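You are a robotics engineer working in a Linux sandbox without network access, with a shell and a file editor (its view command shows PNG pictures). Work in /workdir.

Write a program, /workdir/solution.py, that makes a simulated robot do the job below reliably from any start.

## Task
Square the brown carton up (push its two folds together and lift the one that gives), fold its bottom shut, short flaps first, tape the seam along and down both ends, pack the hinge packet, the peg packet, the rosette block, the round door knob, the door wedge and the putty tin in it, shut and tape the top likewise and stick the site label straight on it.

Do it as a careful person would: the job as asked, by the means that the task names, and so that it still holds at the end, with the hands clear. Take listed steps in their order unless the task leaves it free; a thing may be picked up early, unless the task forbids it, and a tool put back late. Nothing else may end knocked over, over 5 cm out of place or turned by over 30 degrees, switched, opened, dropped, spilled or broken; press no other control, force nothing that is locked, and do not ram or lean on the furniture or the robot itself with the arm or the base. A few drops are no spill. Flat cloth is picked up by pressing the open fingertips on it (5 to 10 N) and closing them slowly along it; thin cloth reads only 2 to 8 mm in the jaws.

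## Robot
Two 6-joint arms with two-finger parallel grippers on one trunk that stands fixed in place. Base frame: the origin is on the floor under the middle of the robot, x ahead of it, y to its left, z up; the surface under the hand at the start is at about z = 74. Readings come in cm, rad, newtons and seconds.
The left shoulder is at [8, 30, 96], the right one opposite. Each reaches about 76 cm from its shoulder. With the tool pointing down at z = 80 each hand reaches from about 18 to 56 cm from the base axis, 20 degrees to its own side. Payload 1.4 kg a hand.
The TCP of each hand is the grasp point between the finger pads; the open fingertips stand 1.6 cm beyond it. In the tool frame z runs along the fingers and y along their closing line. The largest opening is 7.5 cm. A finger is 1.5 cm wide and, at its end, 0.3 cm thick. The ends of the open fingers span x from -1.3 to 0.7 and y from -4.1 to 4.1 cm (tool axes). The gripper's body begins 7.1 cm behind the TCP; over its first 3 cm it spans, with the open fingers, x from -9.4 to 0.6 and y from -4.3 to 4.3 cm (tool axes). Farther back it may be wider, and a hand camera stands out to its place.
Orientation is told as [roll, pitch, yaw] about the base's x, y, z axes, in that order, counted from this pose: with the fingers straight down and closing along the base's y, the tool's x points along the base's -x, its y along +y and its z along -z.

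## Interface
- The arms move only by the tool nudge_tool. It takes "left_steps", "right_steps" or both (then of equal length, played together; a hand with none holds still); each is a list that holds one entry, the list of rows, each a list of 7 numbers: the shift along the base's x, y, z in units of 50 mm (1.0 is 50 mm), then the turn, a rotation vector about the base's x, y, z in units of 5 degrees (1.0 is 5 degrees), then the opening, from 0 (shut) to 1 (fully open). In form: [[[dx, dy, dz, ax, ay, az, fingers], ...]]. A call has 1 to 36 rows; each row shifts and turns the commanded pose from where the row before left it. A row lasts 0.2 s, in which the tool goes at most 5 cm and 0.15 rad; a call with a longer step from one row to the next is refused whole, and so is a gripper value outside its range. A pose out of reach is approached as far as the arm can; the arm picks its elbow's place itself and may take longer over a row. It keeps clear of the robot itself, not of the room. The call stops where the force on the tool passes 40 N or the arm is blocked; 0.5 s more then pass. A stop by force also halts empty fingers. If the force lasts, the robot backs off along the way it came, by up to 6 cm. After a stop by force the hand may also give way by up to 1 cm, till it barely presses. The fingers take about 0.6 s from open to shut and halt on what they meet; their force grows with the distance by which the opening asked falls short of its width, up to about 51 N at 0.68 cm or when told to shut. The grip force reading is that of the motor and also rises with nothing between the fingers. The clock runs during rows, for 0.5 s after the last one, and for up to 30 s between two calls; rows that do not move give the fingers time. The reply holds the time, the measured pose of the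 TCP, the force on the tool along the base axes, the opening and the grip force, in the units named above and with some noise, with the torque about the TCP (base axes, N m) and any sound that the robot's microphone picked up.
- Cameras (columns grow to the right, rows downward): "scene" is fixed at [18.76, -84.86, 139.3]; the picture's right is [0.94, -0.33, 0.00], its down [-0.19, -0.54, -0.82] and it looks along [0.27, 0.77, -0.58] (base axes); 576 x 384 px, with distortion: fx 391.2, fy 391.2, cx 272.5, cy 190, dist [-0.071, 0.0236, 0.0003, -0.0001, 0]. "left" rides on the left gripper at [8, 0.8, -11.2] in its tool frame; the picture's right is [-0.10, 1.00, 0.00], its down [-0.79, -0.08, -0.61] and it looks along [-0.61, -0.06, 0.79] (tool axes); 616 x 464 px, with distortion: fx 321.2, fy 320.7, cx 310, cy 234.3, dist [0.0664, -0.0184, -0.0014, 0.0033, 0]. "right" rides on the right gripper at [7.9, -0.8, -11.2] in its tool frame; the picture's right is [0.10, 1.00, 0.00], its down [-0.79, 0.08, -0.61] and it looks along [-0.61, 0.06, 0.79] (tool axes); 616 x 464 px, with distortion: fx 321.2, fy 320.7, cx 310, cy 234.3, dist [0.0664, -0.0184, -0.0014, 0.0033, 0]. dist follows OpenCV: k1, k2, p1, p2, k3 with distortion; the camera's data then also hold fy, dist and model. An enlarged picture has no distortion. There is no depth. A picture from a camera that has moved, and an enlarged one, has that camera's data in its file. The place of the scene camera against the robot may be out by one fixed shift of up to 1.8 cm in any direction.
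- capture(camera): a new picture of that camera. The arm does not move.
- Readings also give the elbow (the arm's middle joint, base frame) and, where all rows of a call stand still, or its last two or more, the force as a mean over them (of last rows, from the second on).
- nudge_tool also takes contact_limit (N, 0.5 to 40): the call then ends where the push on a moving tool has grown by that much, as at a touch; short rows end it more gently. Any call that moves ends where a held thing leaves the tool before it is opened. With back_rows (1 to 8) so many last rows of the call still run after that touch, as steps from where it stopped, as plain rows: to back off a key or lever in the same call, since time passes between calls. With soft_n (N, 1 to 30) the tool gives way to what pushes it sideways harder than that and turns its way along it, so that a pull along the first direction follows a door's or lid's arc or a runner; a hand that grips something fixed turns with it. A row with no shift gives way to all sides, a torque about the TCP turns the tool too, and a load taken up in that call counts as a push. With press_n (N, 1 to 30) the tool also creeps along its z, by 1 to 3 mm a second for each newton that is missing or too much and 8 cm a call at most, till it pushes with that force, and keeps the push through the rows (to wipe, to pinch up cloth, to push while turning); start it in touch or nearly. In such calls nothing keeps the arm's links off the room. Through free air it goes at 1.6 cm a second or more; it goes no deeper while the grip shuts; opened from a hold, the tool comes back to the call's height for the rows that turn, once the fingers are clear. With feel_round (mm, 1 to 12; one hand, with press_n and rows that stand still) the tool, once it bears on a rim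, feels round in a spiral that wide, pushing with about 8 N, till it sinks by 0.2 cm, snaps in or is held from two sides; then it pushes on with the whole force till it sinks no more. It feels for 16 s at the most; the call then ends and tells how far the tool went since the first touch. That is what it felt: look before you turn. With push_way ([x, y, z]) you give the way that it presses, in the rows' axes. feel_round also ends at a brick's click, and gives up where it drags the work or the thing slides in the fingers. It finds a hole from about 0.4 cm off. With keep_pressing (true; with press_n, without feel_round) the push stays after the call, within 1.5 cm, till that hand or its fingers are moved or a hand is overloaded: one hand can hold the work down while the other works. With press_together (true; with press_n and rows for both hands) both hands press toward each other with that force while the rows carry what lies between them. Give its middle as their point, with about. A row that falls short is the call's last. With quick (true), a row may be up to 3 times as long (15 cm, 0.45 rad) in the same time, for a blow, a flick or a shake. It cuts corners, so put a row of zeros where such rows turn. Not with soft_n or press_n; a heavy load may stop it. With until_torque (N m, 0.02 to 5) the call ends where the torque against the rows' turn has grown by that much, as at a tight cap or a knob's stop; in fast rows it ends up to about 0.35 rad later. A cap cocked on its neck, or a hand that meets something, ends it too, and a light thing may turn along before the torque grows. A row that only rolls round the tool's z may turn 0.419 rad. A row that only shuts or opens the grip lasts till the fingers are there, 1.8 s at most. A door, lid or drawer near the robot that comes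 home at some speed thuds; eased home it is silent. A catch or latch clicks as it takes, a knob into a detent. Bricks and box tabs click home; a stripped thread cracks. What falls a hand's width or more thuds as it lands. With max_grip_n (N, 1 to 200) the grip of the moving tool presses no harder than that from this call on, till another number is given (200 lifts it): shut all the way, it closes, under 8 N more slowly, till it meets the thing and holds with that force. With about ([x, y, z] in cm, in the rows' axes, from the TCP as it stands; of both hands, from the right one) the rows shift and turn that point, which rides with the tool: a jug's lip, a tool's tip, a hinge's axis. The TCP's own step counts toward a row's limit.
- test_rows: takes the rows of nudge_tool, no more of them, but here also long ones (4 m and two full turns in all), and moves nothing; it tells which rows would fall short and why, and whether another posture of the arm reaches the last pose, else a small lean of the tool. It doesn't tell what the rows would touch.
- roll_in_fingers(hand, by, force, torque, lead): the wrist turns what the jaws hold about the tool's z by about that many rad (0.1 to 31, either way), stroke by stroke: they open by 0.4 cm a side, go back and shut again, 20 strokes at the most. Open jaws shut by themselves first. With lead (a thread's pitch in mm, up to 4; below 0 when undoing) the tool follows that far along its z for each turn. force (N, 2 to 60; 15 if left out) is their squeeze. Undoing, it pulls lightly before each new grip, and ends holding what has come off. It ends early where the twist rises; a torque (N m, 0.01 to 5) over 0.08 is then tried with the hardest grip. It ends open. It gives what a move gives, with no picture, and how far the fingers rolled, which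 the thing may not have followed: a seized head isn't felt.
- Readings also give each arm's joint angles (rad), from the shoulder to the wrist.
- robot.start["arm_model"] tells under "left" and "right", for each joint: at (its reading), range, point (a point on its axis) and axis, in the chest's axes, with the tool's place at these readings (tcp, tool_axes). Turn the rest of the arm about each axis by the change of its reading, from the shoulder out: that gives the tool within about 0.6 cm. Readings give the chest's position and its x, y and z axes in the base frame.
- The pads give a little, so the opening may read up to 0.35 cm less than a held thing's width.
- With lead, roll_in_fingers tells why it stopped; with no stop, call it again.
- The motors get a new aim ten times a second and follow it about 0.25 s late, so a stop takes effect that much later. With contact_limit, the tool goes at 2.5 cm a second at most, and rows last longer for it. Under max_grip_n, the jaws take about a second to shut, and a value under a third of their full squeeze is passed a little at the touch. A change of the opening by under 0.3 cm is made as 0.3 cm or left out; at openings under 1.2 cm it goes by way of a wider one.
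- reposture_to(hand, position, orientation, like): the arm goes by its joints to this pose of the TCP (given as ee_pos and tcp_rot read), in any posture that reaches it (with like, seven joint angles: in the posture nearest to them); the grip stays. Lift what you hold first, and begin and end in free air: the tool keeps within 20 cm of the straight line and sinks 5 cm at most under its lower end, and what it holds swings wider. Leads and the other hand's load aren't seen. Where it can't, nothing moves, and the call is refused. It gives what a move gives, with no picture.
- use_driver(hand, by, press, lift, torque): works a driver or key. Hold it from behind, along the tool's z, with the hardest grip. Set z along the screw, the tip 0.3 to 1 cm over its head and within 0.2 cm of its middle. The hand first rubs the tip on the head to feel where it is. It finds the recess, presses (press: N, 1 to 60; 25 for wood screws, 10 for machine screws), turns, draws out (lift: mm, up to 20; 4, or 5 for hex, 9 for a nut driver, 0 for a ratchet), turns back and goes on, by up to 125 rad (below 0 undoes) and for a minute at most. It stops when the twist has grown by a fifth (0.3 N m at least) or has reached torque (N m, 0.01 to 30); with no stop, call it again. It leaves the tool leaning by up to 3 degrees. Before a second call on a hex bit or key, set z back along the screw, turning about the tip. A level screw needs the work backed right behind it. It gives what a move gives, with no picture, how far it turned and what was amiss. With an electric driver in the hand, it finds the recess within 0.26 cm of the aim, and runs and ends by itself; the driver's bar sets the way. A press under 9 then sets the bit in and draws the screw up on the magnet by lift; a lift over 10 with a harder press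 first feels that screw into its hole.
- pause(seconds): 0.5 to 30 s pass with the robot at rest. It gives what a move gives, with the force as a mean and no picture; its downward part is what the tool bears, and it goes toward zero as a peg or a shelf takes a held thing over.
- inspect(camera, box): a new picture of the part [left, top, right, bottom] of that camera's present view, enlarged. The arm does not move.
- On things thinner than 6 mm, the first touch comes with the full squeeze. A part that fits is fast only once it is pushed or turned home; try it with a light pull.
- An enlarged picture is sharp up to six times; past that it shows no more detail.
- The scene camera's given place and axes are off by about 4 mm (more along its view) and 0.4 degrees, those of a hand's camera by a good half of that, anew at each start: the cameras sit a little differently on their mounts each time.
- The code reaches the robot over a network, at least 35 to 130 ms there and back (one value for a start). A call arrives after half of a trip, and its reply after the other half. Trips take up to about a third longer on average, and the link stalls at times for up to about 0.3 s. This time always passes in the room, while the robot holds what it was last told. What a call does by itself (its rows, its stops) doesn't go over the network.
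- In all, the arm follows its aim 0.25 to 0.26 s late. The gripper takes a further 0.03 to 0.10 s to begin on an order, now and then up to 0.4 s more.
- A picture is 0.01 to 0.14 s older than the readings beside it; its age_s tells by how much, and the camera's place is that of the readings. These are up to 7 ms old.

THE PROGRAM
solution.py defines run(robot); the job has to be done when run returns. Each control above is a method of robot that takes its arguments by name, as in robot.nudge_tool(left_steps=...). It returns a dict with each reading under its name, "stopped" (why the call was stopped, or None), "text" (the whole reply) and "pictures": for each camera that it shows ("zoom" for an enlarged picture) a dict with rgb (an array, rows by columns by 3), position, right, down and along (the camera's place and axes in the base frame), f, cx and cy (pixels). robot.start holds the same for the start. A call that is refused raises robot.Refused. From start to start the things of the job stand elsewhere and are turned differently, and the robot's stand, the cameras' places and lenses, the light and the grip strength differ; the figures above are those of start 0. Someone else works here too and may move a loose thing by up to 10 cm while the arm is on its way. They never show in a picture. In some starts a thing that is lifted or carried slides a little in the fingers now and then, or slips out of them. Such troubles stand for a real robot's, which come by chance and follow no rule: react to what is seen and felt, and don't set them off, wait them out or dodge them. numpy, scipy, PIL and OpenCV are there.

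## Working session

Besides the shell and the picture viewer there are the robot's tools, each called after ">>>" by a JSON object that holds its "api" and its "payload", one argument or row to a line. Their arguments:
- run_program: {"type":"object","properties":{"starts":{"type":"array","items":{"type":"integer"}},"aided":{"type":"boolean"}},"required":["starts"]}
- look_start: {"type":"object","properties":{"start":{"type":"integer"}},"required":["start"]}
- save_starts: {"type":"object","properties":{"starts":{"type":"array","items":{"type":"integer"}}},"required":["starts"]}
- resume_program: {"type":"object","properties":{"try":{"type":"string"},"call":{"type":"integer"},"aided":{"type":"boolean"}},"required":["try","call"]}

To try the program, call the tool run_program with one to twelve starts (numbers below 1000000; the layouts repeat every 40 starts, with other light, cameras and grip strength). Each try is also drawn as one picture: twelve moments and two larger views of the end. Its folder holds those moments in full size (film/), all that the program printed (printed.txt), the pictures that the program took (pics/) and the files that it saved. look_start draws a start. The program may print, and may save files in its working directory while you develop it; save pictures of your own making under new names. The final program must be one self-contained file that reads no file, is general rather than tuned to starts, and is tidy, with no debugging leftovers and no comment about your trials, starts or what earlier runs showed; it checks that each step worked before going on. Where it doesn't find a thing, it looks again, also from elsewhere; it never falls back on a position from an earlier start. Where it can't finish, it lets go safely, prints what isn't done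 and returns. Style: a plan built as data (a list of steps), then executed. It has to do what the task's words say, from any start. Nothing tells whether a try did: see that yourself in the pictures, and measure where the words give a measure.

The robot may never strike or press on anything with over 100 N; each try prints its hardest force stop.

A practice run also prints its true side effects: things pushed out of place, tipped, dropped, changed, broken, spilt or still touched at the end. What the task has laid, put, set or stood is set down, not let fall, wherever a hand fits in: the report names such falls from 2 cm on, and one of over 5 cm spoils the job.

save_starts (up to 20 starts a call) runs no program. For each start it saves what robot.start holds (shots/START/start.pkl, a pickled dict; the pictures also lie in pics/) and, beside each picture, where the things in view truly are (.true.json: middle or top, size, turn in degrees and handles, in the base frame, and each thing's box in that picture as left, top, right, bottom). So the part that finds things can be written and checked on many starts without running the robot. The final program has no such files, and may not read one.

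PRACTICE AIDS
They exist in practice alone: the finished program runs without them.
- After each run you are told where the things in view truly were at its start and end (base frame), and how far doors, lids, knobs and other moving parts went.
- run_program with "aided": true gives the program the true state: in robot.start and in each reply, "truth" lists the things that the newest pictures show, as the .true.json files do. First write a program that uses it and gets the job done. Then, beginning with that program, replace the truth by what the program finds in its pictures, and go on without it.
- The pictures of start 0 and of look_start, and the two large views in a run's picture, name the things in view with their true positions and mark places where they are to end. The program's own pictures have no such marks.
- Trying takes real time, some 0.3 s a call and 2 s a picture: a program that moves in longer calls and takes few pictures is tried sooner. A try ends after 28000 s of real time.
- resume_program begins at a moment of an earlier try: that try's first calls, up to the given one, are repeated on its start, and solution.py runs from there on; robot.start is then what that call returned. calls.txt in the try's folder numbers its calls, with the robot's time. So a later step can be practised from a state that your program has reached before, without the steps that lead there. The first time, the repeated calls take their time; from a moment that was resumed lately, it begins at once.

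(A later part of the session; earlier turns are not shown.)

>>> {"api": "run_program", "payload": {
  "starts": [222,223,218,262],
  "aided": true
}}

```text
start 222: the program ran to its end; ended at 512 s after 279 calls; force stops 0; side effects: round door knob was let fall 4 cm into its place; picture: runs/125_start222/film.png
truly, at the start (base frame, cm): brown carton middle [47.1, 1.4, 74.2], turned -97.0 degrees; hinge packet middle [41.7, 24.5, 75.4], turned -31.0 degrees; brown carton inside top [42.7, 1.9, 82.8], turned -97.0 degrees; peg packet middle [41.4, 39.2, 75.7], turned 99.0 degrees; rosette block middle [53.9, 31.0, 75.2], turned -66.0 degrees; round door knob middle [72.1, 23.1, 75.9], turned -94.0 degrees; door wedge middle [71.3, 33.0, 75.5], turned 173.0 degrees; putty tin middle [56.5, 40.9, 75.7], turned 75.0 degrees; site label middle [52.5, -53.5, 81.5], turned -72.0 degrees; brown carton back bottom flap middle [35.7, -14.4, 75.2], turned to 0.0 degrees (shut 90.0, open 0.0); brown carton front bottom flap middle [37.8, 2.5, 74.2], turned to 0.0 degrees (shut 90.0, open 0.0); brown carton right bottom flap middle [35.7, -17.9, 74.5], turned to -0.0 degrees (shut 90.0, open 0.0); brown carton left bottom flap middle [38.6, 5.9, 74.9], turned to 0.0 degrees (shut 90.0, open 0.0); brown carton back wall middle [45.0, -15.5, 75.2], turned to 178.0 degrees (shut 90.0, open 0.0); brown carton right wall middle [44.6, -19.0, 74.5], turned to 2.0 degrees (shut 90.0, open 0.0); brown carton left wall middle [47.5, 4.9, 74.9], turned to 2.0 degrees (shut 90.0, open 0.0)
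truly, at the end (base frame, cm): hinge packet middle [41.7, 24.5, 75.4], turned -31.0 degrees; brown carton inside top [42.7, 1.9, 82.8], turned -97.0 degrees; peg packet middle [41.4, 39.2, 75.7], turned 99.0 degrees; rosette block middle [53.9, 31.0, 75.2], turned -66.0 degrees; round door knob middle [75.9, 23.0, 75.9], turned -154.0 degrees; door wedge middle [71.3, 33.0, 75.5], turned 173.0 degrees; putty tin middle [56.5, 40.9, 75.7], turned 75.0 degrees; site label middle [52.5, -53.5, 81.5], turned -72.0 degrees; brown carton left top flap middle [56.4, 3.8, 74.9], turned to 0.0 degrees (shut 90.0, open 0.0); brown carton right bottom flap middle [35.7, -17.9, 74.5], turned to -0.0 degrees (shut 90.0, open 0.0); brown carton back bottom flap middle [35.7, -14.4, 75.2], turned to 0.0 degrees (shut 90.0, open 0.0); brown carton right wall middle [44.6, -19.0, 74.5], turned to 2.0 degrees (shut 90.0, open 0.0); brown carton front top flap middle [56.4, 0.2, 74.2], turned to 0.0 degrees (shut 90.0, open 0.0); brown carton back wall middle [45.0, -15.5, 75.2], turned to 178.0 degrees (shut 90.0, open 0.0); brown carton left wall middle [47.5, 4.9, 74.9], turned to 2.0 degrees (shut 90.0, open 0.0); brown carton right top flap middle [53.5, -20.1, 74.5], turned to -0.0 degrees (shut 90.0, open 0.0)
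truly, parts that move: brown carton back bottom flap turns from 90 (shut) to 0 (open) degrees: 0 at the start, 0 to 0 on the way, 0 at the end; brown carton front bottom flap turns from 90 (shut) to 0 (open) degrees: 0 at the start, 0 to 0 on the way, 0 at the end; brown carton right bottom flap turns from 90 (shut) to 0 (open) degrees: -0 at the start, -0 to -0 on the way, -0 at the end; brown carton left bottom flap turns from 90 (shut) to 0 (open) degrees: 0 at the start, 0 to 0 on the way, 0 at the end; brown carton back wall turns from 90 (shut) to 0 (open) degrees: 178 at the start, 178 to 178 on the way, 178 at the end; brown carton right wall turns from 90 (shut) to 0 (open) degrees: 2 at the start, 2 to 2 on the way, 2 at the end; brown carton left wall turns from 90 (shut) to 0 (open) degrees: 2 at the start, 2 to 2 on the way, 2 at the end; brown carton right top flap turns from 90 (shut) to 0 (open) degrees: -0 at the start, -0 to -0 on the way, -0 at the end
Trying again to far: the round door knob has slipped from the fingers.
Trying again to far: the round door knob is not found.
Trying again to far: the left hand cannot reach [79. 19. 82.].

start 223: the program ran to its end; ended at 123 s after 62 calls; force stops 0; side effects: none; picture: runs/125_start223/film.png
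truly, at the start (base frame, cm): brown carton middle [57.1, 21.6, 74.2], turned -110.0 degrees; hinge packet middle [65.7, 46.1, 75.4], turned -168.0 degrees; brown carton inside top [52.9, 23.1, 82.8], turned -110.0 degrees; peg packet middle [39.5, 50.9, 75.7], turned -14.0 degrees; rosette block middle [54.8, 48.5, 75.2], turned 81.0 degrees; round door knob middle [52.9, 58.5, 75.9], turned -48.0 degrees; door wedge middle [37.2, 24.5, 75.5], turned 31.0 degrees; putty tin middle [35.5, 59.9, 75.7], turned -159.0 degrees; site label middle [52.7, -34.6, 81.5], turned -69.0 degrees; brown carton right bottom flap middle [41.8, 5.3, 74.5], turned to -0.0 degrees (shut 90.0, open 0.0); brown carton back bottom flap middle [42.6, 8.7, 75.2], turned to 0.0 degrees (shut 90.0, open 0.0); brown carton right wall middle [50.3, 2.2, 74.5], turned to 2.0 degrees (shut 90.0, open 0.0); brown carton back wall middle [51.4, 5.6, 75.2], turned to 178.0 degrees (shut 90.0, open 0.0); blue tape gun middle [53.9, -16.4, 76.9], turned 4.0 degrees; brown carton front bottom flap middle [48.3, 24.7, 74.2], turned to 0.0 degrees (shut 90.0, open 0.0); brown carton back top flap middle [60.3, 2.4, 75.2], turned to 0.0 degrees (shut 90.0, open 0.0)
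truly, at the end (base frame, cm): brown carton middle [57.1, 21.6, 74.2], turned -110.0 degrees; hinge packet middle [35.3, 41.5, 75.4], turned -158.0 degrees; brown carton inside top [52.9, 23.1, 82.8], turned -110.0 degrees; peg packet middle [39.5, 50.9, 75.7], turned -14.0 degrees; rosette block middle [54.8, 48.5, 75.2], turned 81.0 degrees; round door knob middle [52.9, 58.5, 75.9], turned -48.0 degrees; door wedge middle [37.2, 24.5, 75.5], turned 31.0 degrees; putty tin middle [35.5, 59.9, 75.7], turned -159.0 degrees; site label middle [52.7, -34.6, 81.5], turned -69.0 degrees; label feeder middle [55.1, -33.7, 77.7], turned -69.0 degrees; brown carton left bottom flap middle [49.8, 27.9, 74.9], turned to 0.0 degrees (shut 90.0, open 0.0); brown carton front bottom flap middle [48.3, 24.7, 74.2], turned to 0.0 degrees (shut 90.0, open 0.0); brown carton left wall middle [58.3, 24.9, 74.9], turned to 2.0 degrees (shut 90.0, open 0.0); brown carton back bottom flap middle [42.6, 8.7, 75.2], turned to 0.0 degrees (shut 90.0, open 0.0); blue tape gun middle [53.9, -16.4, 76.9], turned 4.0 degrees
truly, parts that move: brown carton right bottom flap turns from 90 (shut) to 0 (open) degrees: -0 at the start, -0 to -0 on the way, -0 at the end; brown carton back bottom flap turns from 90 (shut) to 0 (open) degrees: 0 at the start, 0 to 0 on the way, 0 at the end; brown carton right wall turns from 90 (shut) to 0 (open) degrees: 2 at the start, 2 to 2 on the way, 2 at the end; brown carton back wall turns from 90 (shut) to 0 (open) degrees: 178 at the start, 178 to 178 on the way, 178 at the end; brown carton front bottom flap turns from 90 (shut) to 0 (open) degrees: 0 at the start, 0 to 0 on the way, 0 at the end; brown carton back top flap turns from 90 (shut) to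 0 (open) degrees: 0 at the start, 0 to 0 on the way, 0 at the end; brown carton left bottom flap turns from 90 (shut) to 0 (open) degrees: 0 at the start, 0 to 0 on the way, 0 at the end; brown carton left wall turns from 90 (shut) to 0 (open) degrees: 2 at the start, 2 to 2 on the way, 2 at the end

start 218: the program ran to its end; ended at 122 s after 62 calls; force stops 0; side effects: none; picture: runs/125_start218/film.png
truly, at the start (base frame, cm): brown carton middle [42.5, 18.2, 74.2], turned -87.0 degrees; hinge packet middle [47.7, 47.6, 75.4], turned -173.0 degrees; brown carton inside top [38.1, 17.9, 82.8], turned -87.0 degrees; peg packet middle [39.7, 37.0, 75.7], turned -154.0 degrees; rosette block middle [45.7, 59.5, 75.2], turned 140.0 degrees; round door knob middle [64.2, 55.5, 75.9], turned -17.0 degrees; door wedge middle [33.4, 52.2, 75.5], turned -61.0 degrees; putty tin middle [62.1, 31.9, 75.7], turned -133.0 degrees; site label middle [50.0, -38.0, 81.5], turned -69.0 degrees; brown carton back bottom flap middle [34.2, 0.7, 75.2], turned to 0.0 degrees (shut 90.0, open 0.0); brown carton front bottom flap middle [33.2, 17.6, 74.2], turned to 0.0 degrees (shut 90.0, open 0.0); brown carton left bottom flap middle [33.3, 21.2, 74.9], turned to 0.0 degrees (shut 90.0, open 0.0); brown carton back wall middle [43.5, 1.2, 75.2], turned to 178.0 degrees (shut 90.0, open 0.0); brown carton left wall middle [42.3, 21.7, 74.9], turned to 2.0 degrees (shut 90.0, open 0.0); brown carton back top flap middle [52.9, 1.8, 75.2], turned to 0.0 degrees (shut 90.0, open 0.0); brown carton front top flap middle [51.9, 18.7, 74.2], turned to 0.0 degrees (shut 90.0, open 0.0)
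truly, at the end (base frame, cm): hinge packet middle [47.7, 47.6, 75.4], turned -173.0 degrees; brown carton inside top [38.1, 17.9, 82.8], turned -87.0 degrees; peg packet middle [39.7, 37.0, 75.7], turned -154.0 degrees; rosette block middle [45.7, 59.5, 75.2], turned 140.0 degrees; round door knob middle [54.6, 39.8, 76.0], turned -18.0 degrees; door wedge middle [33.4, 52.2, 75.5], turned -61.0 degrees; putty tin middle [62.1, 31.9, 75.7], turned -133.0 degrees; site label middle [50.0, -38.0, 81.5], turned -69.0 degrees; brown carton left bottom flap middle [33.3, 21.2, 74.9], turned to 0.0 degrees (shut 90.0, open 0.0); brown carton left wall middle [42.3, 21.7, 74.9], turned to 2.0 degrees (shut 90.0, open 0.0); brown carton front bottom flap middle [33.2, 17.6, 74.2], turned to 0.0 degrees (shut 90.0, open 0.0); label feeder middle [52.5, -37.1, 77.7], turned -69.0 degrees; brown carton left top flap middle [51.3, 22.2, 74.9], turned to 0.0 degrees (shut 90.0, open 0.0); brown carton front top flap middle [51.9, 18.7, 74.2], turned to 0.0 degrees (shut 90.0, open 0.0); blue tape gun middle [46.0, -17.3, 76.9], turned 8.0 degrees
truly, parts that move: brown carton back bottom flap turns from 90 (shut) to 0 (open) degrees: 0 at the start, 0 to 0 on the way, 0 at the end; brown carton front bottom flap turns from 90 (shut) to 0 (open) degrees: 0 at the start, 0 to 0 on the way, 0 at the end; brown carton left bottom flap turns from 90 (shut) to 0 (open) degrees: 0 at the start, 0 to 0 on the way, 0 at the end; brown carton back wall turns from 90 (shut) to 0 (open) degrees: 178 at the start, 178 to 178 on the way, 178 at the end; brown carton left wall turns from 90 (shut) to 0 (open) degrees: 2 at the start, 2 to 2 on the way, 2 at the end; brown carton back top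 flap turns from 90 (shut) to 0 (open) degrees: 0 at the start, 0 to 0 on the way, 0 at the end; brown carton front top flap turns from 90 (shut) to 0 (open) degrees: 0 at the start, 0 to 0 on the way, 0 at the end; brown carton left top flap turns from 90 (shut) to 0 (open) degrees: 0 at the start, 0 to 0 on the way, 0 at the end

start 262: the program ran to its end; ended at 159 s after 85 calls; force stops 0; side effects: none; picture: runs/125_start262/film.png
truly, at the start (base frame, cm): brown carton middle [47.1, 1.4, 74.2], turned -97.0 degrees; hinge packet middle [41.7, 24.5, 75.4], turned -31.0 degrees; brown carton inside top [42.7, 1.9, 82.8], turned -97.0 degrees; peg packet middle [41.4, 39.2, 75.7], turned 99.0 degrees; rosette block middle [53.9, 31.1, 75.2], turned -66.0 degrees; round door knob middle [72.1, 23.1, 75.9], turned -94.0 degrees; door wedge middle [71.3, 33.0, 75.5], turned 173.0 degrees; putty tin middle [56.5, 41.0, 75.7], turned 75.0 degrees; site label middle [52.5, -53.5, 81.5], turned -72.0 degrees; brown carton back bottom flap middle [35.7, -14.4, 75.2], turned to 0.0 degrees (shut 90.0, open 0.0); brown carton front bottom flap middle [37.8, 2.5, 74.2], turned to 0.0 degrees (shut 90.0, open 0.0); brown carton left bottom flap middle [38.6, 5.9, 74.9], turned to 0.0 degrees (shut 90.0, open 0.0); brown carton back wall middle [45.0, -15.5, 75.2], turned to 178.0 degrees (shut 90.0, open 0.0); brown carton left wall middle [47.5, 4.9, 74.9], turned to 2.0 degrees (shut 90.0, open 0.0); brown carton back top flap middle [54.4, -16.6, 75.2], turned to 0.0 degrees (shut 90.0, open 0.0); brown carton front top flap middle [56.4, 0.2, 74.2], turned to 0.0 degrees (shut 90.0, open 0.0)
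truly, at the end (base frame, cm): brown carton middle [47.1, 1.4, 74.2], turned -97.0 degrees; brown carton inside top [42.7, 1.9, 82.8], turned -97.0 degrees; peg packet middle [41.4, 39.2, 75.7], turned 99.0 degrees; rosette block middle [53.8, 31.0, 75.2], turned -66.0 degrees; round door knob middle [33.0, 39.7, 76.0], turned -54.0 degrees; door wedge middle [49.4, 44.0, 75.5], turned 168.0 degrees; putty tin middle [56.5, 41.0, 75.7], turned 75.0 degrees; site label middle [52.5, -53.5, 81.5], turned -72.0 degrees; brown carton right bottom flap middle [35.7, -17.9, 74.5], turned to -0.0 degrees (shut 90.0, open 0.0); brown carton back bottom flap middle [35.7, -14.4, 75.2], turned to 0.0 degrees (shut 90.0, open 0.0); brown carton right wall middle [44.6, -19.0, 74.5], turned to 2.0 degrees (shut 90.0, open 0.0); label feeder middle [55.0, -52.7, 77.7], turned -72.0 degrees; brown carton back wall middle [45.0, -15.5, 75.2], turned to 178.0 degrees (shut 90.0, open 0.0); blue tape gun middle [58.0, -34.0, 76.9], turned 5.0 degrees; brown carton back top flap middle [54.4, -16.6, 75.2], turned to 0.0 degrees (shut 90.0, open 0.0)
truly, parts that move: brown carton back bottom flap turns from 90 (shut) to 0 (open) degrees: 0 at the start, 0 to 0 on the way, 0 at the end; brown carton front bottom flap turns from 90 (shut) to 0 (open) degrees: 0 at the start, 0 to 0 on the way, 0 at the end; brown carton left bottom flap turns from 90 (shut) to 0 (open) degrees: 0 at the start, 0 to 0 on the way, 0 at the end; brown carton back wall turns from 90 (shut) to 0 (open) degrees: 178 at the start, 178 to 178 on the way, 178 at the end; brown carton left wall turns from 90 (shut) to 0 (open) degrees: 2 at the start, 2 to 2 on the way, 2 at the end; brown carton back top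 flap turns from 90 (shut) to 0 (open) degrees: 0 at the start, 0 to 0 on the way, 0 at the end; brown carton front top flap turns from 90 (shut) to 0 (open) degrees: 0 at the start, 0 to 0 on the way, 0 at the end; brown carton left top flap turns from 90 (shut) to 0 (open) degrees: 0 at the start, 0 to 0 on the way, 0 at the end
```

```bash
cd /workdir; for f in runs/125_*/log.txt; do echo $f; sed -n '/^== 1 /,$p' $f | grep -v "^   seen xy\|^grip\|^\[.* r p=" | cut -c1-230; done
```

```text
runs/125_start218/log.txt
== 1 take_stock t=52.5 call=35 cpu=31 mb=418
FAR round door knob [60.36 58.51 75.95] 61.41
set by round door knob (15, 35, 0.0) 0 [52.36 42.42 75.95] 0
   seen round door knob [60.9 59. ] 0 m=0.10[ 0.71  0.64 21.6 ] | err [0.4 0.4] 0
sunk -1.3
[low] t=99 l p=[60.3 58.6 75.3] dp=[-0.3 -0.3  0.1] dR=[0. 1. 1.] P=[ 1.9  0.9 -2.4] op=4.65 q=[-29  73  45  29  83 -11] lag=[0 0 0 0 0 0]
   <shut> t=99 round  err [-0.5 -0.1] dz 0.0 yaw 0 tilt 0 op 4.65
   <down> t=108 round  err [0.2 0.1] dz 1.3 yaw 0 tilt 2 op 4.65
FAR round door knob [52.36 42.42 75.95] 48.04
FAR putty tin [59.71 34.71 75.7 ] 53.94
== 2 far t=114.9 call=58 cpu=1 mb=428
== 3 let_go t=121.5 call=62 cpu=0 mb=428
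ALL DONE
runs/125_start222/log.txt
== 1 take_stock t=49.6 call=35 cpu=34 mb=404
FAR round door knob [73.43 19.74 75.95] 68.24
set by round door knob (0, 55, 0.0) 0 [34.98 37.76 75.95] 45
   seen round door knob [73.7 19.6] 0 m=0.07[ 0.51  0.61 22.82] | err [-0.1  0.1] 0
sunk -1.48
[low] t=98 l p=[73.  19.8 75.1] dp=[-0.2  0.2 -0.2] dR=[-0.  1.  0.] P=[ 3.  -0.5 -1.7] op=4.5 q=[10 76 49  1 98  6] lag=[ 0 -1  1 -1 -1  0]
   <shut> t=98 round  err [ 0.1 -0.2] dz 0.0 yaw 0 tilt 0 op 4.5
   !! t=101 stopped in row 1 (left hand): the held thing left the tool; the commanded pose is now the measured one || stopped in row 1 (left hand): the held thing left the tool; the commanded pose is now the measured one
FAILED in 2 far t=101 call=49 Trouble('the round door knob has slipped from the fingers')  | lose:321 < send:301 < send:2579 < move:346 < travel:862 < set_down:2068 < set_by:2096 < bring_nearer:2223 < far:2750
[fail] t=101 l p=[73.2 19.8 81.9] dp=[0. 0. 0.] dR=[0. 0. 0.] P=[0. 0. 0.] op=0.54 q=[10 69 49  8 98  7] lag=[0 0 0 0 0 0]
   seen round door knob [77.9 19.3] 0 m=0.08[  0.41   0.75 110.34] | err [0.3 0.1] 0
   ways round door knob [-0.003, -0.019] truth {'name': 'round door knob', 'centre': [75.9, 23.0, 75.9], 'size': [4.8, 4.8, 3.9], 'yaw': -154.0, 'tilt': 180, 'foot_top_z': [74.0, 77.9]}
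   seen round door knob [78.5 19. ] 0 m=-0.00 | err [ 0.9 -0.1] 0
   seen round door knob [78.1 19.4] 0 m=0.08[  0.42   0.77 115.14] | err [0.4 0.2] 0
   ways round door knob [-0.086, -0.08] truth {'name': 'round door knob', 'centre': [75.9, 23.0, 75.9], 'size': [4.8, 4.8, 3.9], 'yaw': -154.0, 'tilt': 180, 'foot_top_z': [74.0, 77.9]}
   seen round door knob [79.1 19.1] 80 m=-0.08 | err [ 1.4 -0.1] 0
FAILED in -1 recover t=238 call=134 Trouble('the round door knob is not found')  | require:38 < recover:2430
[fail] t=238 l p=[62.4 21.7 93.8] dp=[ 0.7 -0.2 -0.9] dR=[-0. -1. -2.] P=[-2.6  0.5  2.7] op=7.47 q=[ 8 57 33 60 89 -1] lag=[ 0 -2  1  1  1  2]
   seen round door knob [78.  19.3] 0 m=0.07[  0.37   0.75 111.23] | err [0.3 0.1] 0
   ways round door knob [-0.089, -0.134] truth {'name': 'round door knob', 'centre': [75.9, 23.0, 75.9], 'size': [4.8, 4.8, 3.9], 'yaw': -154.0, 'tilt': 180, 'foot_top_z': [74.0, 77.9]}
   seen round door knob [80.4 19. ] 0 m=-0.09 | err [ 2.7 -0.2] 0
   seen round door knob [77.2 19.3] 92 m=0.08[  0.43   0.77 122.95] | err [-0.5  0.1] 0
   ways round door knob [0.006, -0.008] truth {'name': 'round door knob', 'centre': [75.9, 23.0, 75.9], 'size': [4.8, 4.8, 3.9], 'yaw': -154.0, 'tilt': 180, 'foot_top_z': [74.0, 77.9]}
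   seen round door knob [79.  19.3] 0 m=0.01 | err [1.3 0.1] 0
== -1 recover t=392.9 call=221 cpu=57 mb=558
FAR round door knob [78.97 19.28 75.95] 73.78
   seen round door knob [77.8 19.6] 0 m=0.07[ 0.48  0.62 21.19] | err [0.1 0.4] 0
FAILED in 2 far t=402 call=224 Trouble('the left hand cannot reach [79. 19. 82.]')  | require:38 < solve:358 < solve:2588 < move:338 < go:384 < drag:2205 < bring_nearer:2224 < far:2750
[fail] t=402 l p=[74.4 20.3 83.3] dp=[-0.2  0.4 -0.3] dR=[0. 1. 0.] P=[ 5.2 -1.  -1.5] op=7.47 q=[ 8 68 51  2 90  0] lag=[ 0  1  0 -3  0  1]
== -1 recover t=415.7 call=231 cpu=2 mb=558
FAR round door knob [77.79 19.57 75.95] 72.57
   seen round door knob [82.6 18.5] 0 m=0.06[ 0.4   0.63 24.57] | err [ 4.9 -0.7] 0
   seen round door knob [75.6 19.7] 0 m=0.08[ 0.49  0.74 24.93] | err [-2.1  0.5] 0
   seen round door knob [86.9 19.2] 0 m=0.07[ 0.38  0.7  25.36] | err [ 9.2 -0. ] 0
   seen round door knob [76.1 17.3] 0 m=-0.18[ 0.07  0.7  22.79] | err [-1.6 -1.9] 0
   seen round door knob [73.2 20.1] 0 m=-0.08[ 0.16  0.61 46.56] | err [-4.5  0.9] 0
   seen round door knob [83.6 19.1] 0 m=-0.08[ 0.18  0.45 69.6 ] | err [ 5.9 -0.1] 0
   !! t=443 stopped in row 8 (left hand): the arm was blocked; the commanded pose is now the measured one || stopped in row 8 (left hand): the arm was blocked; the commanded pose is now the measured one
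   !! t=444 stopped in row 1 (left hand): the arm was blocked; the commanded pose is now the measured one || stopped in row 1 (left hand): the arm was blocked; the commanded pose is now the measured one
   seen round door knob [77.3 19.6] 59 m=0.06[ 0.31  0.65 79.32] | err [-0.4  0.4] -0
   ways round door knob [0.019, 0.045] truth {'name': 'round door knob', 'centre': [75.9, 23.0, 75.9], 'size': [4.8, 4.8, 3.9], 'yaw': -154.0, 'tilt': 180, 'foot_top_z': [74.0, 77.9]}
   seen round door knob [76.4 19.7] 69 m=0.04 | err [-1.3  0.5] -0
FAILED in 2 far t=512 call=278 Trouble('the left hand cannot reach [78. 19. 81.]')  | require:38 < solve:358 < solve:2588 < move:338 < go:384 < drag:2205 < bring_nearer:2224 < far:2750
[fail] t=512 l p=[71.4 19.8 83.2] dp=[-0.2 -0.6 -0.3] dR=[-1.  1. -0.] P=[ 4.3  0.  -2. ] op=7.47 q=[ 9 59 68 -6 90  1] lag=[ 0  1  2 -3  1  0]
GAVE UP far Trouble('the left hand cannot reach [78. 19. 81.]')
runs/125_start223/log.txt
== 1 take_stock t=52.8 call=35 cpu=42 mb=422
FAR hinge packet [65.48 44.86 75.4 ] 61.32
set by hinge packet (0, 35, 0.0) 0 [36.07 40.94 75.4 ] 20
   seen hinge packet [66.8 44.7] 11 m=0.13[ 0.92  0.75 22.61] | err [1.4 0.1] -0
sunk -1.59
[low] t=99 l p=[65.9 44.7 74.8] dp=[-0.6  0.1 -0.1] dR=[-0.  1. -0.] P=[ 2.8  0.3 -2.6] op=4.79 q=[-14  74  43  29  88  -3] lag=[ 0  0 -1 -1 -1  0]
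   <shut> t=99 hinge  err [-1.4 -0.2] dz 0.0 yaw 0 tilt 0 op 4.79
   <down> t=110 hinge  err [-0.6 -0.4] dz 1.0 yaw 1 tilt 2 op 4.79
FAR hinge packet [36.07 40.94 75.4 ] 32.03
FAR round door knob [52.98 57.18 75.95] 54.31
== 2 far t=116.1 call=58 cpu=1 mb=427
== 3 let_go t=123.0 call=62 cpu=0 mb=427
ALL DONE
runs/125_start262/log.txt
== 1 take_stock t=50.9 call=35 cpu=37 mb=417
FAR round door knob [73.53 19.63 75.95] 68.35
set by round door knob (0, 55, 0.0) 0 [34.98 37.76 75.95] 45
   seen round door knob [73.9 19.6] 0 m=0.06[ 0.47  0.57 24.4 ] | err [-0.1  0.1] -0
sunk -1.66
[low] t=100 l p=[73.2 19.6 74.9] dp=[-0.2 -0.1 -0.2] dR=[ 1.  0. -0.] P=[ 2.2 -0.1 -1.6] op=4.62 q=[11 77 49  0 99  6] lag=[ 0 -1  1  0  0  0]
   <shut> t=100 round  err [ 0.1 -0.1] dz 0.0 yaw 0 tilt 0 op 4.62
   <down> t=110 round  err [-0.3  0.5] dz 1.3 yaw 0 tilt 0 op 4.62
FAR round door knob [34.98 37.76 75.95] 30.06
FAR door wedge [73.6  29.82 75.5 ] 67.62
set by door wedge (180, 55, -1.3) 0 [52.36 42.42 75.5 ] -195
   seen door wedge [74.4 29.8] 170 m=0.11[ 0.64  0.91 17.95] | err [0.7 0.3] -0
   !! t=122 stopped in row 3 (left hand): the arm was blocked; the commanded pose is now the measured one || stopped in row 3 (left hand): the arm was blocked; the commanded pose is now the measured one
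sunk -1.73
[low] t=136 l p=[75.  29.7 74.9] dp=[-0.3  0.  -0.2] dR=[-1.  1.  0.] P=[ 3.8 -0.2 -3.6] op=3.51 q=[-2 82 39  5 80 -7] lag=[0 1 0 1 0 0]
   <shut> t=136 door   err [-0.8 -0.5] dz 0.0 yaw -1 tilt 0 op 3.51
   <down> t=145 door   err [ 0.3 -0.8] dz 1.7 yaw 0 tilt 1 op 3.51
FAR door wedge [52.36 42.42 75.5 ] 48.02
== 2 far t=151.7 call=81 cpu=2 mb=432
== 3 let_go t=158.7 call=85 cpu=0 mb=432
ALL DONE
```

```bash
cd /workdir; ls; ls src dev tmp | head -120; wc -l src/*.py
```

```text
__pycache__
dev
log.txt
pics
rec.txt
runs
shots
solution.py
src
src_old1
src_old2
src_old3
src_old4
src_old5
src_old6
start0
tmp
dev:
aid.py
b.sh
ba.py
bb.py
bc.py
c.sh
c1.py
cal_test.py
col.py
d.sh
dry.py
dv.py
e1.py
e10.py
e11.py
e12.py
e13.py
e14.py
e2.py
e3.py
e4.py
e5.py
e6.py
e7.py
e8.py
e9.py
ed.py
end.py
fin.py
geo.py
inside.py
l.sh
last.sh
lay.py
lays.py
lib.py
mk.sh
off.py
p.sh
r.py
s.sh
s1.py
s2.py
s3.py
s3_old.py
sq.py
sq2.py
t.sh
t1.py
tn.py
truth.py
v.sh
x1.py
x10.py
x11.py
x12.py
x13.py
x2.py
x3.py
x4.py
x5.py
x6.py
x7.py
x8.py
x9.py

src:
a_base.py
b_calib.py
c_room.py
d_fit.py
d_see.py
e_carton.py
f_turn.py
g_tape.py
h_pack.py
i_label.py
y_mend.py
z_plan.py

tmp:
a.png
a.py
a.txt
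b.py
b.txt
ba_056_start0.pkl
ba_056_start1.pkl
ba_056_start2.pkl
ba_056_start3.pkl
clean_1.py
cmp.py
cmp2.py
cmp3.py
cmp4.py
col.pkl
d1.txt
d2.txt
drawl.py
dry
e.py
e1.py
e2.py
e3.py
e4.py
e5.py
ed1.py
ed2.py
ed3.py
ed4.py
f21.py
f40.py
f41.py
f42.py
final.py
g22.py
g23.py
k.py
k1.py
   390 src/a_base.py
   208 src/b_calib.py
   287 src/c_room.py
   136 src/d_fit.py
   248 src/d_see.py
   321 src/e_carton.py
    76 src/f_turn.py
   275 src/g_tape.py
   307 src/h_pack.py
   144 src/i_label.py
    44 src/y_mend.py
    98 src/z_plan.py
  2534 total
```

```bash
cd /workdir; cat src/h_pack.py
```

```text
# ---------------------------------------------------------------- packing

# Where each thing goes, across and along the carton, what it lies on, and how far it is slid along to get there.
# The short flaps must be able to dip in.
SLOTS = {'hinge packet': (-3.1, 1.0, None, 0), 'peg packet': (3.1, 0, None, 1.7),
         'rosette block': (-2.9, -7.5, None, 0), 'door wedge': (3.3, -7.9, None, 1.7),
         'round door knob': (3.1, 0, 'peg packet', 0), 'putty tin': (-3.1, 0, 'hinge packet', 0)}
BOTTOM_LAYER = [name for name, slot in SLOTS.items() if not slot[2]]
AFTER = {'peg packet': ['door wedge'], 'round door knob': BOTTOM_LAYER, 'putty tin': BOTTOM_LAYER}
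CLAMPS = [(lean, side) for lean in sorted(range(-50, 51, 10), key=abs) for side in (1, -1)]
SLANT = 32


def holding(thing, grip, up=0.0, twist=0.0):
    """The tool pose for a grip (turn against the thing, lean, how far short of its middle) on a thing."""
    yaw, lean, short = grip
    F = turn(Z, thing.yaw + yaw + twist)
    R = F @ rpy(0, -lean)
    pads = level(thing.centre, thing.foot + up + max(0.5, lean / 10 - 4.5) + cos(lean) + 0.7 * sin(lean)) - short * F @ X
    return pads - 0.6 * R[:, 2], R


def hovering(thing, grip, twist):
    """Over a grip, and so far back that the camera has the thing in view."""
    yaw, lean, short = grip
    return holding(thing, (yaw, lean, short + max(0, lean - 25) / 6), 6, twist)


def grips(thing):
    """All grips across a thing, those nearest to its middle first."""
    period, spare = min(TURNS[thing.name], 180) or 15, (thing.size[0] / 2 - 1.3) * bool(TURNS[thing.name])
    found = []
    for yaw in range(0, 360, period):
        heavy = 1.4 * cos(yaw) * (thing.name == 'door wedge')
        found += [(abs(short - heavy) + abs(lean - 20) / 15, (yaw, lean, short)) for lean in range(0, 56, 5)
                  for short in np.arange(-4, 5) * 0.65 if abs(short) <= spare and abs(short - heavy) < 2.7]
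    return [grip for _, grip in sorted(found)]


def free_grip(bot, thing, grip, twist=0.0, spare=0.5):
    """Whether the open hand can come down on a thing, with room to spare."""
    blocks = blocks_of(bot, thing.name)
    poses = [holding(thing, grip, 0, twist), holding(thing, grip, 6, twist), hovering(thing, grip, twist)]
    beyond = [(p + 2.5 * spare * unit(p - vec(6, 30, 96)), R) for p, R in poses]
    return not thing.fallen and reach('left', poses + beyond) > spare / 8 and all(
        clearance(bot, 'left', pose, 7.5, blocks) > spare for pose in poses)


def way_in(box, name, grip):
    """The poses by which the hand lowers a thing into its slot, leaning a little away from the nearer wall."""
    across, along, under, slide = SLOTS[name]
    foot = TABLE + 2 * CARD + (ITEMS[under][2] if under else 0)
    slot = Thing(ITEMS[name], box.place + box.axes @ vec(across, along, 0), box.yaw - 90 - grip[0], foot, name)
    p, R = holding(slot, grip)
    rise, tilt, way = TABLE + 21 - foot, -9 if across > 0 else 6, []
    for up in (*line(rise, 2.8, 7), *[0.6] * bool(slide), 0):
        inward, tilted = (np.interp(up, [2, 9, rise], values) for values in ([0, across - 1.5, across - 1], [tilt, -10, -22]))
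        way.append((p + box.axes @ vec(-inward, slide * bool(up), up), turn(box.axes[:, 1], tilted) @ R))
    return way, slot


def walls_of(box):
    u, v = line(0, 1, 24)[:, None, None], line(0, 1, 11)[:, None]
    return balls(np.vstack([(a + (b - a) * u + (d - a) * v).reshape(-1, 3) for a, b, _, d in box.panels()[:8]]), CARD / 2)


def packing_grips(box, thing):
    """The grips with which the hand fits into the open carton, down to the thing's slot."""
    walls = walls_of(box)

    @cache
    def room_for(lean, short):
        way = way_in(box, thing.name, (0, lean, short))[0]
        hands = [body('left', joints('left', *pose)[0], thing.size[1] + 0.9) for pose in way]
        return min(20 * reach('left', way), *(gap(hand, walls) for hand in hands)) if hands[-1][36, 1] < box.place[1] + LONG else -9

    enough = min(0.45, max(room_for(*grip[1:]) for grip in grips(thing)) - 0.2)
    return [grip for grip in grips(thing) if room_for(*grip[1:]) > enough]


def lift(bot, thing, p, R, gripped):
    """Lifts a thing that the left hand has gripped in a given pose; otherwise it will have to be looked for."""
    if not gripped:
        bot.lost[thing.name] = thing.centre
        bot.misgrips += [(thing.name, thing.fallen)] * (bot.left.opening > 1)
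        raise Trouble(f'the {thing.name} is not rightly in the fingers')
    ends = [(thing.centre + thing.axes @ X * end * (thing.size[0] - thing.size[1]) / 2 - p) @ R for end in (-1, 1)]
    bot.left.hold(thing.name, balls(ends, thing.size[1] / 2))
    bot.known['taken'] = thing, p, R
    del bot.things[thing.name]
    bot.go('left', (p + 6 * Z, R), step=2)


def take(bot, name, grip, twist=0.0):
    """Grips a thing with the left hand and lifts it."""
    def plan():
        thing = bot.things[name]
        require(free_grip(bot, thing, grip, twist, 0.05), f'the {name} cannot be taken as it lies now', Shifted)
        return dict(left=(*hovering(thing, grip, twist), 1)), thing

    _, thing = approach(bot, name, plan)
    bot.known['target'] = name
    bot.limit_grip('left', GENTLE_GRIP)
    bot.go('left', holding(thing, grip, 6, twist), holding(thing, grip, 3, twist), settle=2)
    bot.go('left', holding(thing, grip, 0, twist), step=1, settle=1)
    low = bot.left.aim[0]
    bot.feel_down('left')
    sunk = bot.left.pose()[0][2] - low[2]
    note('sunk', sunk)
    require(sunk < 0.7, f'the fingers have come down on the {name}')
    bot.go('left', (low + (sunk + 0.3) * Z, None, None, NONE), (None, None, 0), rest=4)
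    show(bot, 'low', ['left'])
    spy_item(bot, name, 'shut', thing)
    lift(bot, thing.varied([0, 0, twist]), *holding(thing, grip, 0, twist), -0.5 < bot.left.opening - thing.size[1] < 0.45)


def release(bot):
    bot.feel_down('left')
    bot.left.hold(None)
    bot.go('left', (None, None, min(1, (bot.left.opening + 1.05) / 7.5), NONE), rest=3)


def set_down(bot, thing, p, R, back=NONE):
    """Lowers the left hand to a pose in which it lets go of a thing; it draws back as told, then rises."""
    travel(bot, left=(p + 6 * Z, R, 0))
    bot.go('left', (p + 2 * Z,), settle=2)
    bot.go('left', (p,), step=0.6)
    spy_item(bot, thing.name, 'down', thing)
    release(bot)
    bot.things[thing.name] = thing
    bot.go('left', *[(q,) for q in line(p, p + back, int(norm(back)) + 1)[1:]], (p + back + 6 * Z,))


def free_places(bot, thing, farthest, angles):
    """Where a thing might be set down, each place with bearings for the hand: the nearest of the roomy ones first."""
    (front, _, left), blocks = bot.known['edges'], blocks_of(bot, thing.name) + work_room(bot)
    places = [(vec(6, 30, thing.centre[2]) + turn(Z, bearing) @ X * radius, bearing)
              for radius in range(24, farthest + 1, 2) for bearing in range(-10, 61, 5)]
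    places = [(p, bearing) for p, bearing in places if p[0] > front + 5 and p[1] < left - 7 and norm(p - thing.centre) > 2]
    places.sort(key=lambda place: norm(place[0] - thing.centre) - 10 * min(7.5, room(balls([place[0]], 0), blocks)))
    return [(p, bearing + angle) for p, bearing in places for angle in angles]


def set_by(bot, name, grip, twist):
    """Moves a thing to the nearest place that is out of the way and from which it can be packed."""
    thing, box = bot.things[name], Carton(bot.known['work place'], 0, lower=[90] * 4) if lying(bot) else bot.things['carton']
    wanted = packing_grips(box, thing)
    for p, bearing in free_places(bot, thing, 48, (0, 30, -30)):
        place = Thing(thing.size, p, bearing - grip[0], name=name)
        if free_grip(bot, place, grip, spare=1.0) and any(free_grip(bot, place, later, spare=1.1) for later in wanted[:12]):
            note('set by', name, grip, twist, place.centre, place.yaw)
            take(bot, name, grip, twist)
            return set_down(bot, place, *holding(place, grip))
    raise Trouble(f'there is no room to set the {name} by')


def clamping(thing, lean, side):
    """The tool pose for a grip on the top and bottom of a thing that lies on its side."""
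    axis = thing.axes[:, 2]
    R = frame(turn(axis, lean) @ np.cross(axis, np.cross(axis, Z)), side * axis)
    return thing.centre - 1.4 * thing.axes[:, 0] * (thing.name == 'door wedge') - 1.2 * R[:, 2], R


def free_clamp(bot, thing, grip, spare):
    p, R = clamping(thing, *grip)
    poses, blocks = [(p, R), (p + 6 * Z, R), (p - 7 * R[:, 2], R)], blocks_of(bot, thing.name) + [TABLE_TOP]
    return reach('left', poses) > spare / 8 and all(clearance(bot, 'left', pose, 7.5, blocks) > spare for pose in poses)


def tipping(bot, thing, grip):
    """A pose in which the hand, one finger under the other, holds a clamped thing nearly upright; and the way out from under it."""
    (p, R), blocks = clamping(thing, *grip), blocks_of(bot, thing.name)
    corners = (thing.shape()[0] - p) @ R
    for place, bearing in free_places(bot, thing, 54, grip[1] * vec(10, 35, 60)):
        ahead = turn(Z, bearing) @ X
        F = frame(ahead * cos(SLANT) - Z * sin(SLANT), grip[1] * (ahead * sin(SLANT) + Z * cos(SLANT)))
        low, back = level(place, TABLE - (corners @ F[2]).min()), 0.8 * Z - 5 * ahead
        poses = [(low + shift, F) for shift in (NONE, 6 * Z, back, back + 6 * Z)]
        if room(balls([place], 5), blocks) > 0 and all(clearance(bot, 'left', pose, 5, blocks, 0.1) > 1 for pose in poses):
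            return low, F, back
    raise Trouble(f'there is no room to turn the {thing.name} up')


def turn_up(bot, name, grip):
    """Takes a thing that has fallen over and sets it down so nearly upright that it tips back onto its bottom."""
    def plan():
        thing = bot.things[name]
        require(thing.fallen and free_clamp(bot, thing, grip, 0.05), f'the {name} cannot be taken as it lies now', Shifted)
        p, R = clamping(thing, *grip)
        return dict(left=(p - 7 * R[:, 2], R, 1)), thing, p, R

    _, thing, p, R = approach(bot, name, plan)
    low, F, back = tipping(bot, thing, grip)
    bot.known['target'] = name; note('turn up', name, grip, thing.centre, thing.yaw, thing.tilt, '->', low)
    bot.limit_grip('left', GENTLE_GRIP)
    bot.go('left', (p - 4 * R[:, 2], R), settle=2)
    bot.go('left', (p,), step=1, settle=1)
    bot.go('left', (None, None, 0), rest=4)
    spy_item(bot, name, 'clamped', thing); show(bot, 'clamped', ['left'])
    lift(bot, thing, p, R, 1.2 < bot.left.opening < thing.size[2] + 0.25)
    set_down(bot, Thing(thing.size, low, name=name), low, F, back)
    require(make_out(bot, name) or search(bot, name, ['left'], 30), f'the {name} is not found')


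def work_room(bot):
    """The blocks in which the middle of a thing would be in the way of the work on the carton."""
    blocks = [Thing((34, 40, 20), bot.known['work place'])]
    if still_flat(bot):
        blocks += [Thing((30, 44, 20), flat.place, flat.yaw) for flat in track_of(bot)] + [Thing((30, 51, 20), bot.known['squaring place'])]
    return blocks


def put_in(bot, name, grip):
    """Takes a thing and sets it down in its slot."""
    def plan():
        way = way_in(bot.things['carton'], name, grip)[0]
        return dict(left=(*way[0], 0), right=(*bot.right.aim, 1)), way

    note('put in', name, grip)
    take(bot, name, grip)
    _, way = approach(bot, 'carton', plan, refine=False)
    bot.go('left', *way[:7], step=2, settle=2)
    spy_item(bot, name, 'above', way_in(bot.things['carton'], name, grip)[1])
    bot.go('left', *way[7:], step=0.6)
    spy_item(bot, name, 'down', way_in(bot.things['carton'], name, grip)[1]); show(bot, 'down', ['left'])
    release(bot)
    bot.go('left', (way[-1][0] + 2.5 * Z,), *way[5::-1], step=2)
    spy_item(bot, name, 'in', way_in(bot.things['carton'], name, grip)[1]); spy(bot, 'in')


def any_grip(bot, thing, spare):
    """A grip and a twist against it with which the thing can be taken at all, if there is one."""
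    options = ((grip, twist) for twist in (0, 15, -15, 25, -25) for grip in grips(thing))
    return next((option for option in options if free_grip(bot, thing, *option, spare)), None)


def hook(thing, aside, lean):
    """The pose with the fingertips hooked over a thing's far top edge, and the way in which they draw it."""
    out, wedge = turn(Z, heading(thing.centre - vec(6, 30, 0)) + aside) @ X, thing.name == 'door wedge'
    ray = thing.centre - 1.8 * wedge * thing.axes[:, 0] + line(NONE, 7 * out, 71)
    edge = ray[thing.distance(ray) < 0][-1]
    height = np.interp((edge - thing.centre) @ thing.axes[:, 0], [-4.2, 4.2], [3.4, 0.3]) if wedge else thing.size[2]
    R = rpy(0, -lean, heading(out))
    return tip(level(edge + 1.5 * out, TABLE + max(1, height - (63 - lean) / 20)), R), R, -out


def drag(bot, name):
    """Draws a thing that is too far off for a grip toward the arm."""
    def merit(option):
        p, R, way = option
        blocks, track = blocks_of(bot, name), line(NONE, 8 * way, 5)
        free = [clearance(bot, 'left', (p + shift, R), 2.3, blocks, -1) + 1 for shift in track]
        free.append(room(balls(bot.things[name].centre + track[1:], 4), blocks) + 1)
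        return 10 * min(0.15, reach('left', [(p - 0.8 * way, R)])) + 0.3 * min(2, *free)

    def plan():
        p, R, way = max((hook(bot.things[name], aside, lean) for aside in (0, 12, -12, 25, -25) for lean in range(40, 61, 4)), key=merit)
        return dict(left=(p + 7 * way + 5 * Z, R, 1)), p, way

    _, p, way = approach(bot, name, plan)
    bot.known['target'] = name
    bot.go('left', (p + 3 * way + 5 * Z, None, 0.3), (p + 2 * Z,), step=1.5, settle=1)
    show(bot, 'over', ['left'])
    bot.go('left', (p,), (p, None, None, 2 * way - 3 * Z), (p + 8 * way,), step=0.4, rest=1)
    show(bot, 'drawn', ['left'])
    bot.go('left', (None, None, None, NONE), (p + 8 * way + 5 * Z,), step=1.5)
    bot.things[name] = bot.things[name].varied([*8 * way[:2], 0])
    find(bot, name, hands=['left'])


def bring_nearer(bot, things):
    """Makes one of the things easier to take: sets it by or turns it up, or drags the nearest one where none can be gripped."""
    for spare in (0.5, 0.2):
        for thing in things:
            clamps = [grip for grip in CLAMPS if thing.fallen and free_clamp(bot, thing, grip, spare)]
            if clamps:
                return turn_up(bot, thing.name, clamps[0])
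            grip = any_grip(bot, thing, spare)
            if grip:
                return set_by(bot, thing.name, *grip)
    drag(bot, things[0].name)


def clear_work_place(bot):
    """Sets by what lies where the carton is to be made up."""
    for name in [*ITEMS] * 4:
        if room(balls([bot.things[name].centre], 0), work_room(bot)) < 0:
            with suppress(Shifted):
                bring_nearer(bot, [bot.things[name]])


def pack_one(bot):
    """Packs the nearest thing whose turn it is. Where none can be taken as it lies, one is first brought nearer."""
    find(bot, 'carton')
    for _ in range(8):
        waiting = [bot.things[name] for name in ITEMS if name in bot.things]
        due = [thing for thing in waiting if not any(name in bot.things for name in AFTER.get(thing.name, ()))]
        due.sort(key=lambda thing: norm(thing.centre - vec(6, 30, TABLE)))
        with suppress(Shifted):
            for thing in due:
                for grip in packing_grips(bot.things['carton'], thing):
                    if free_grip(bot, thing, grip):
                        return put_in(bot, thing.name, grip)
            bring_nearer(bot, due)
    raise Trouble('the things cannot be brought within reach')
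```

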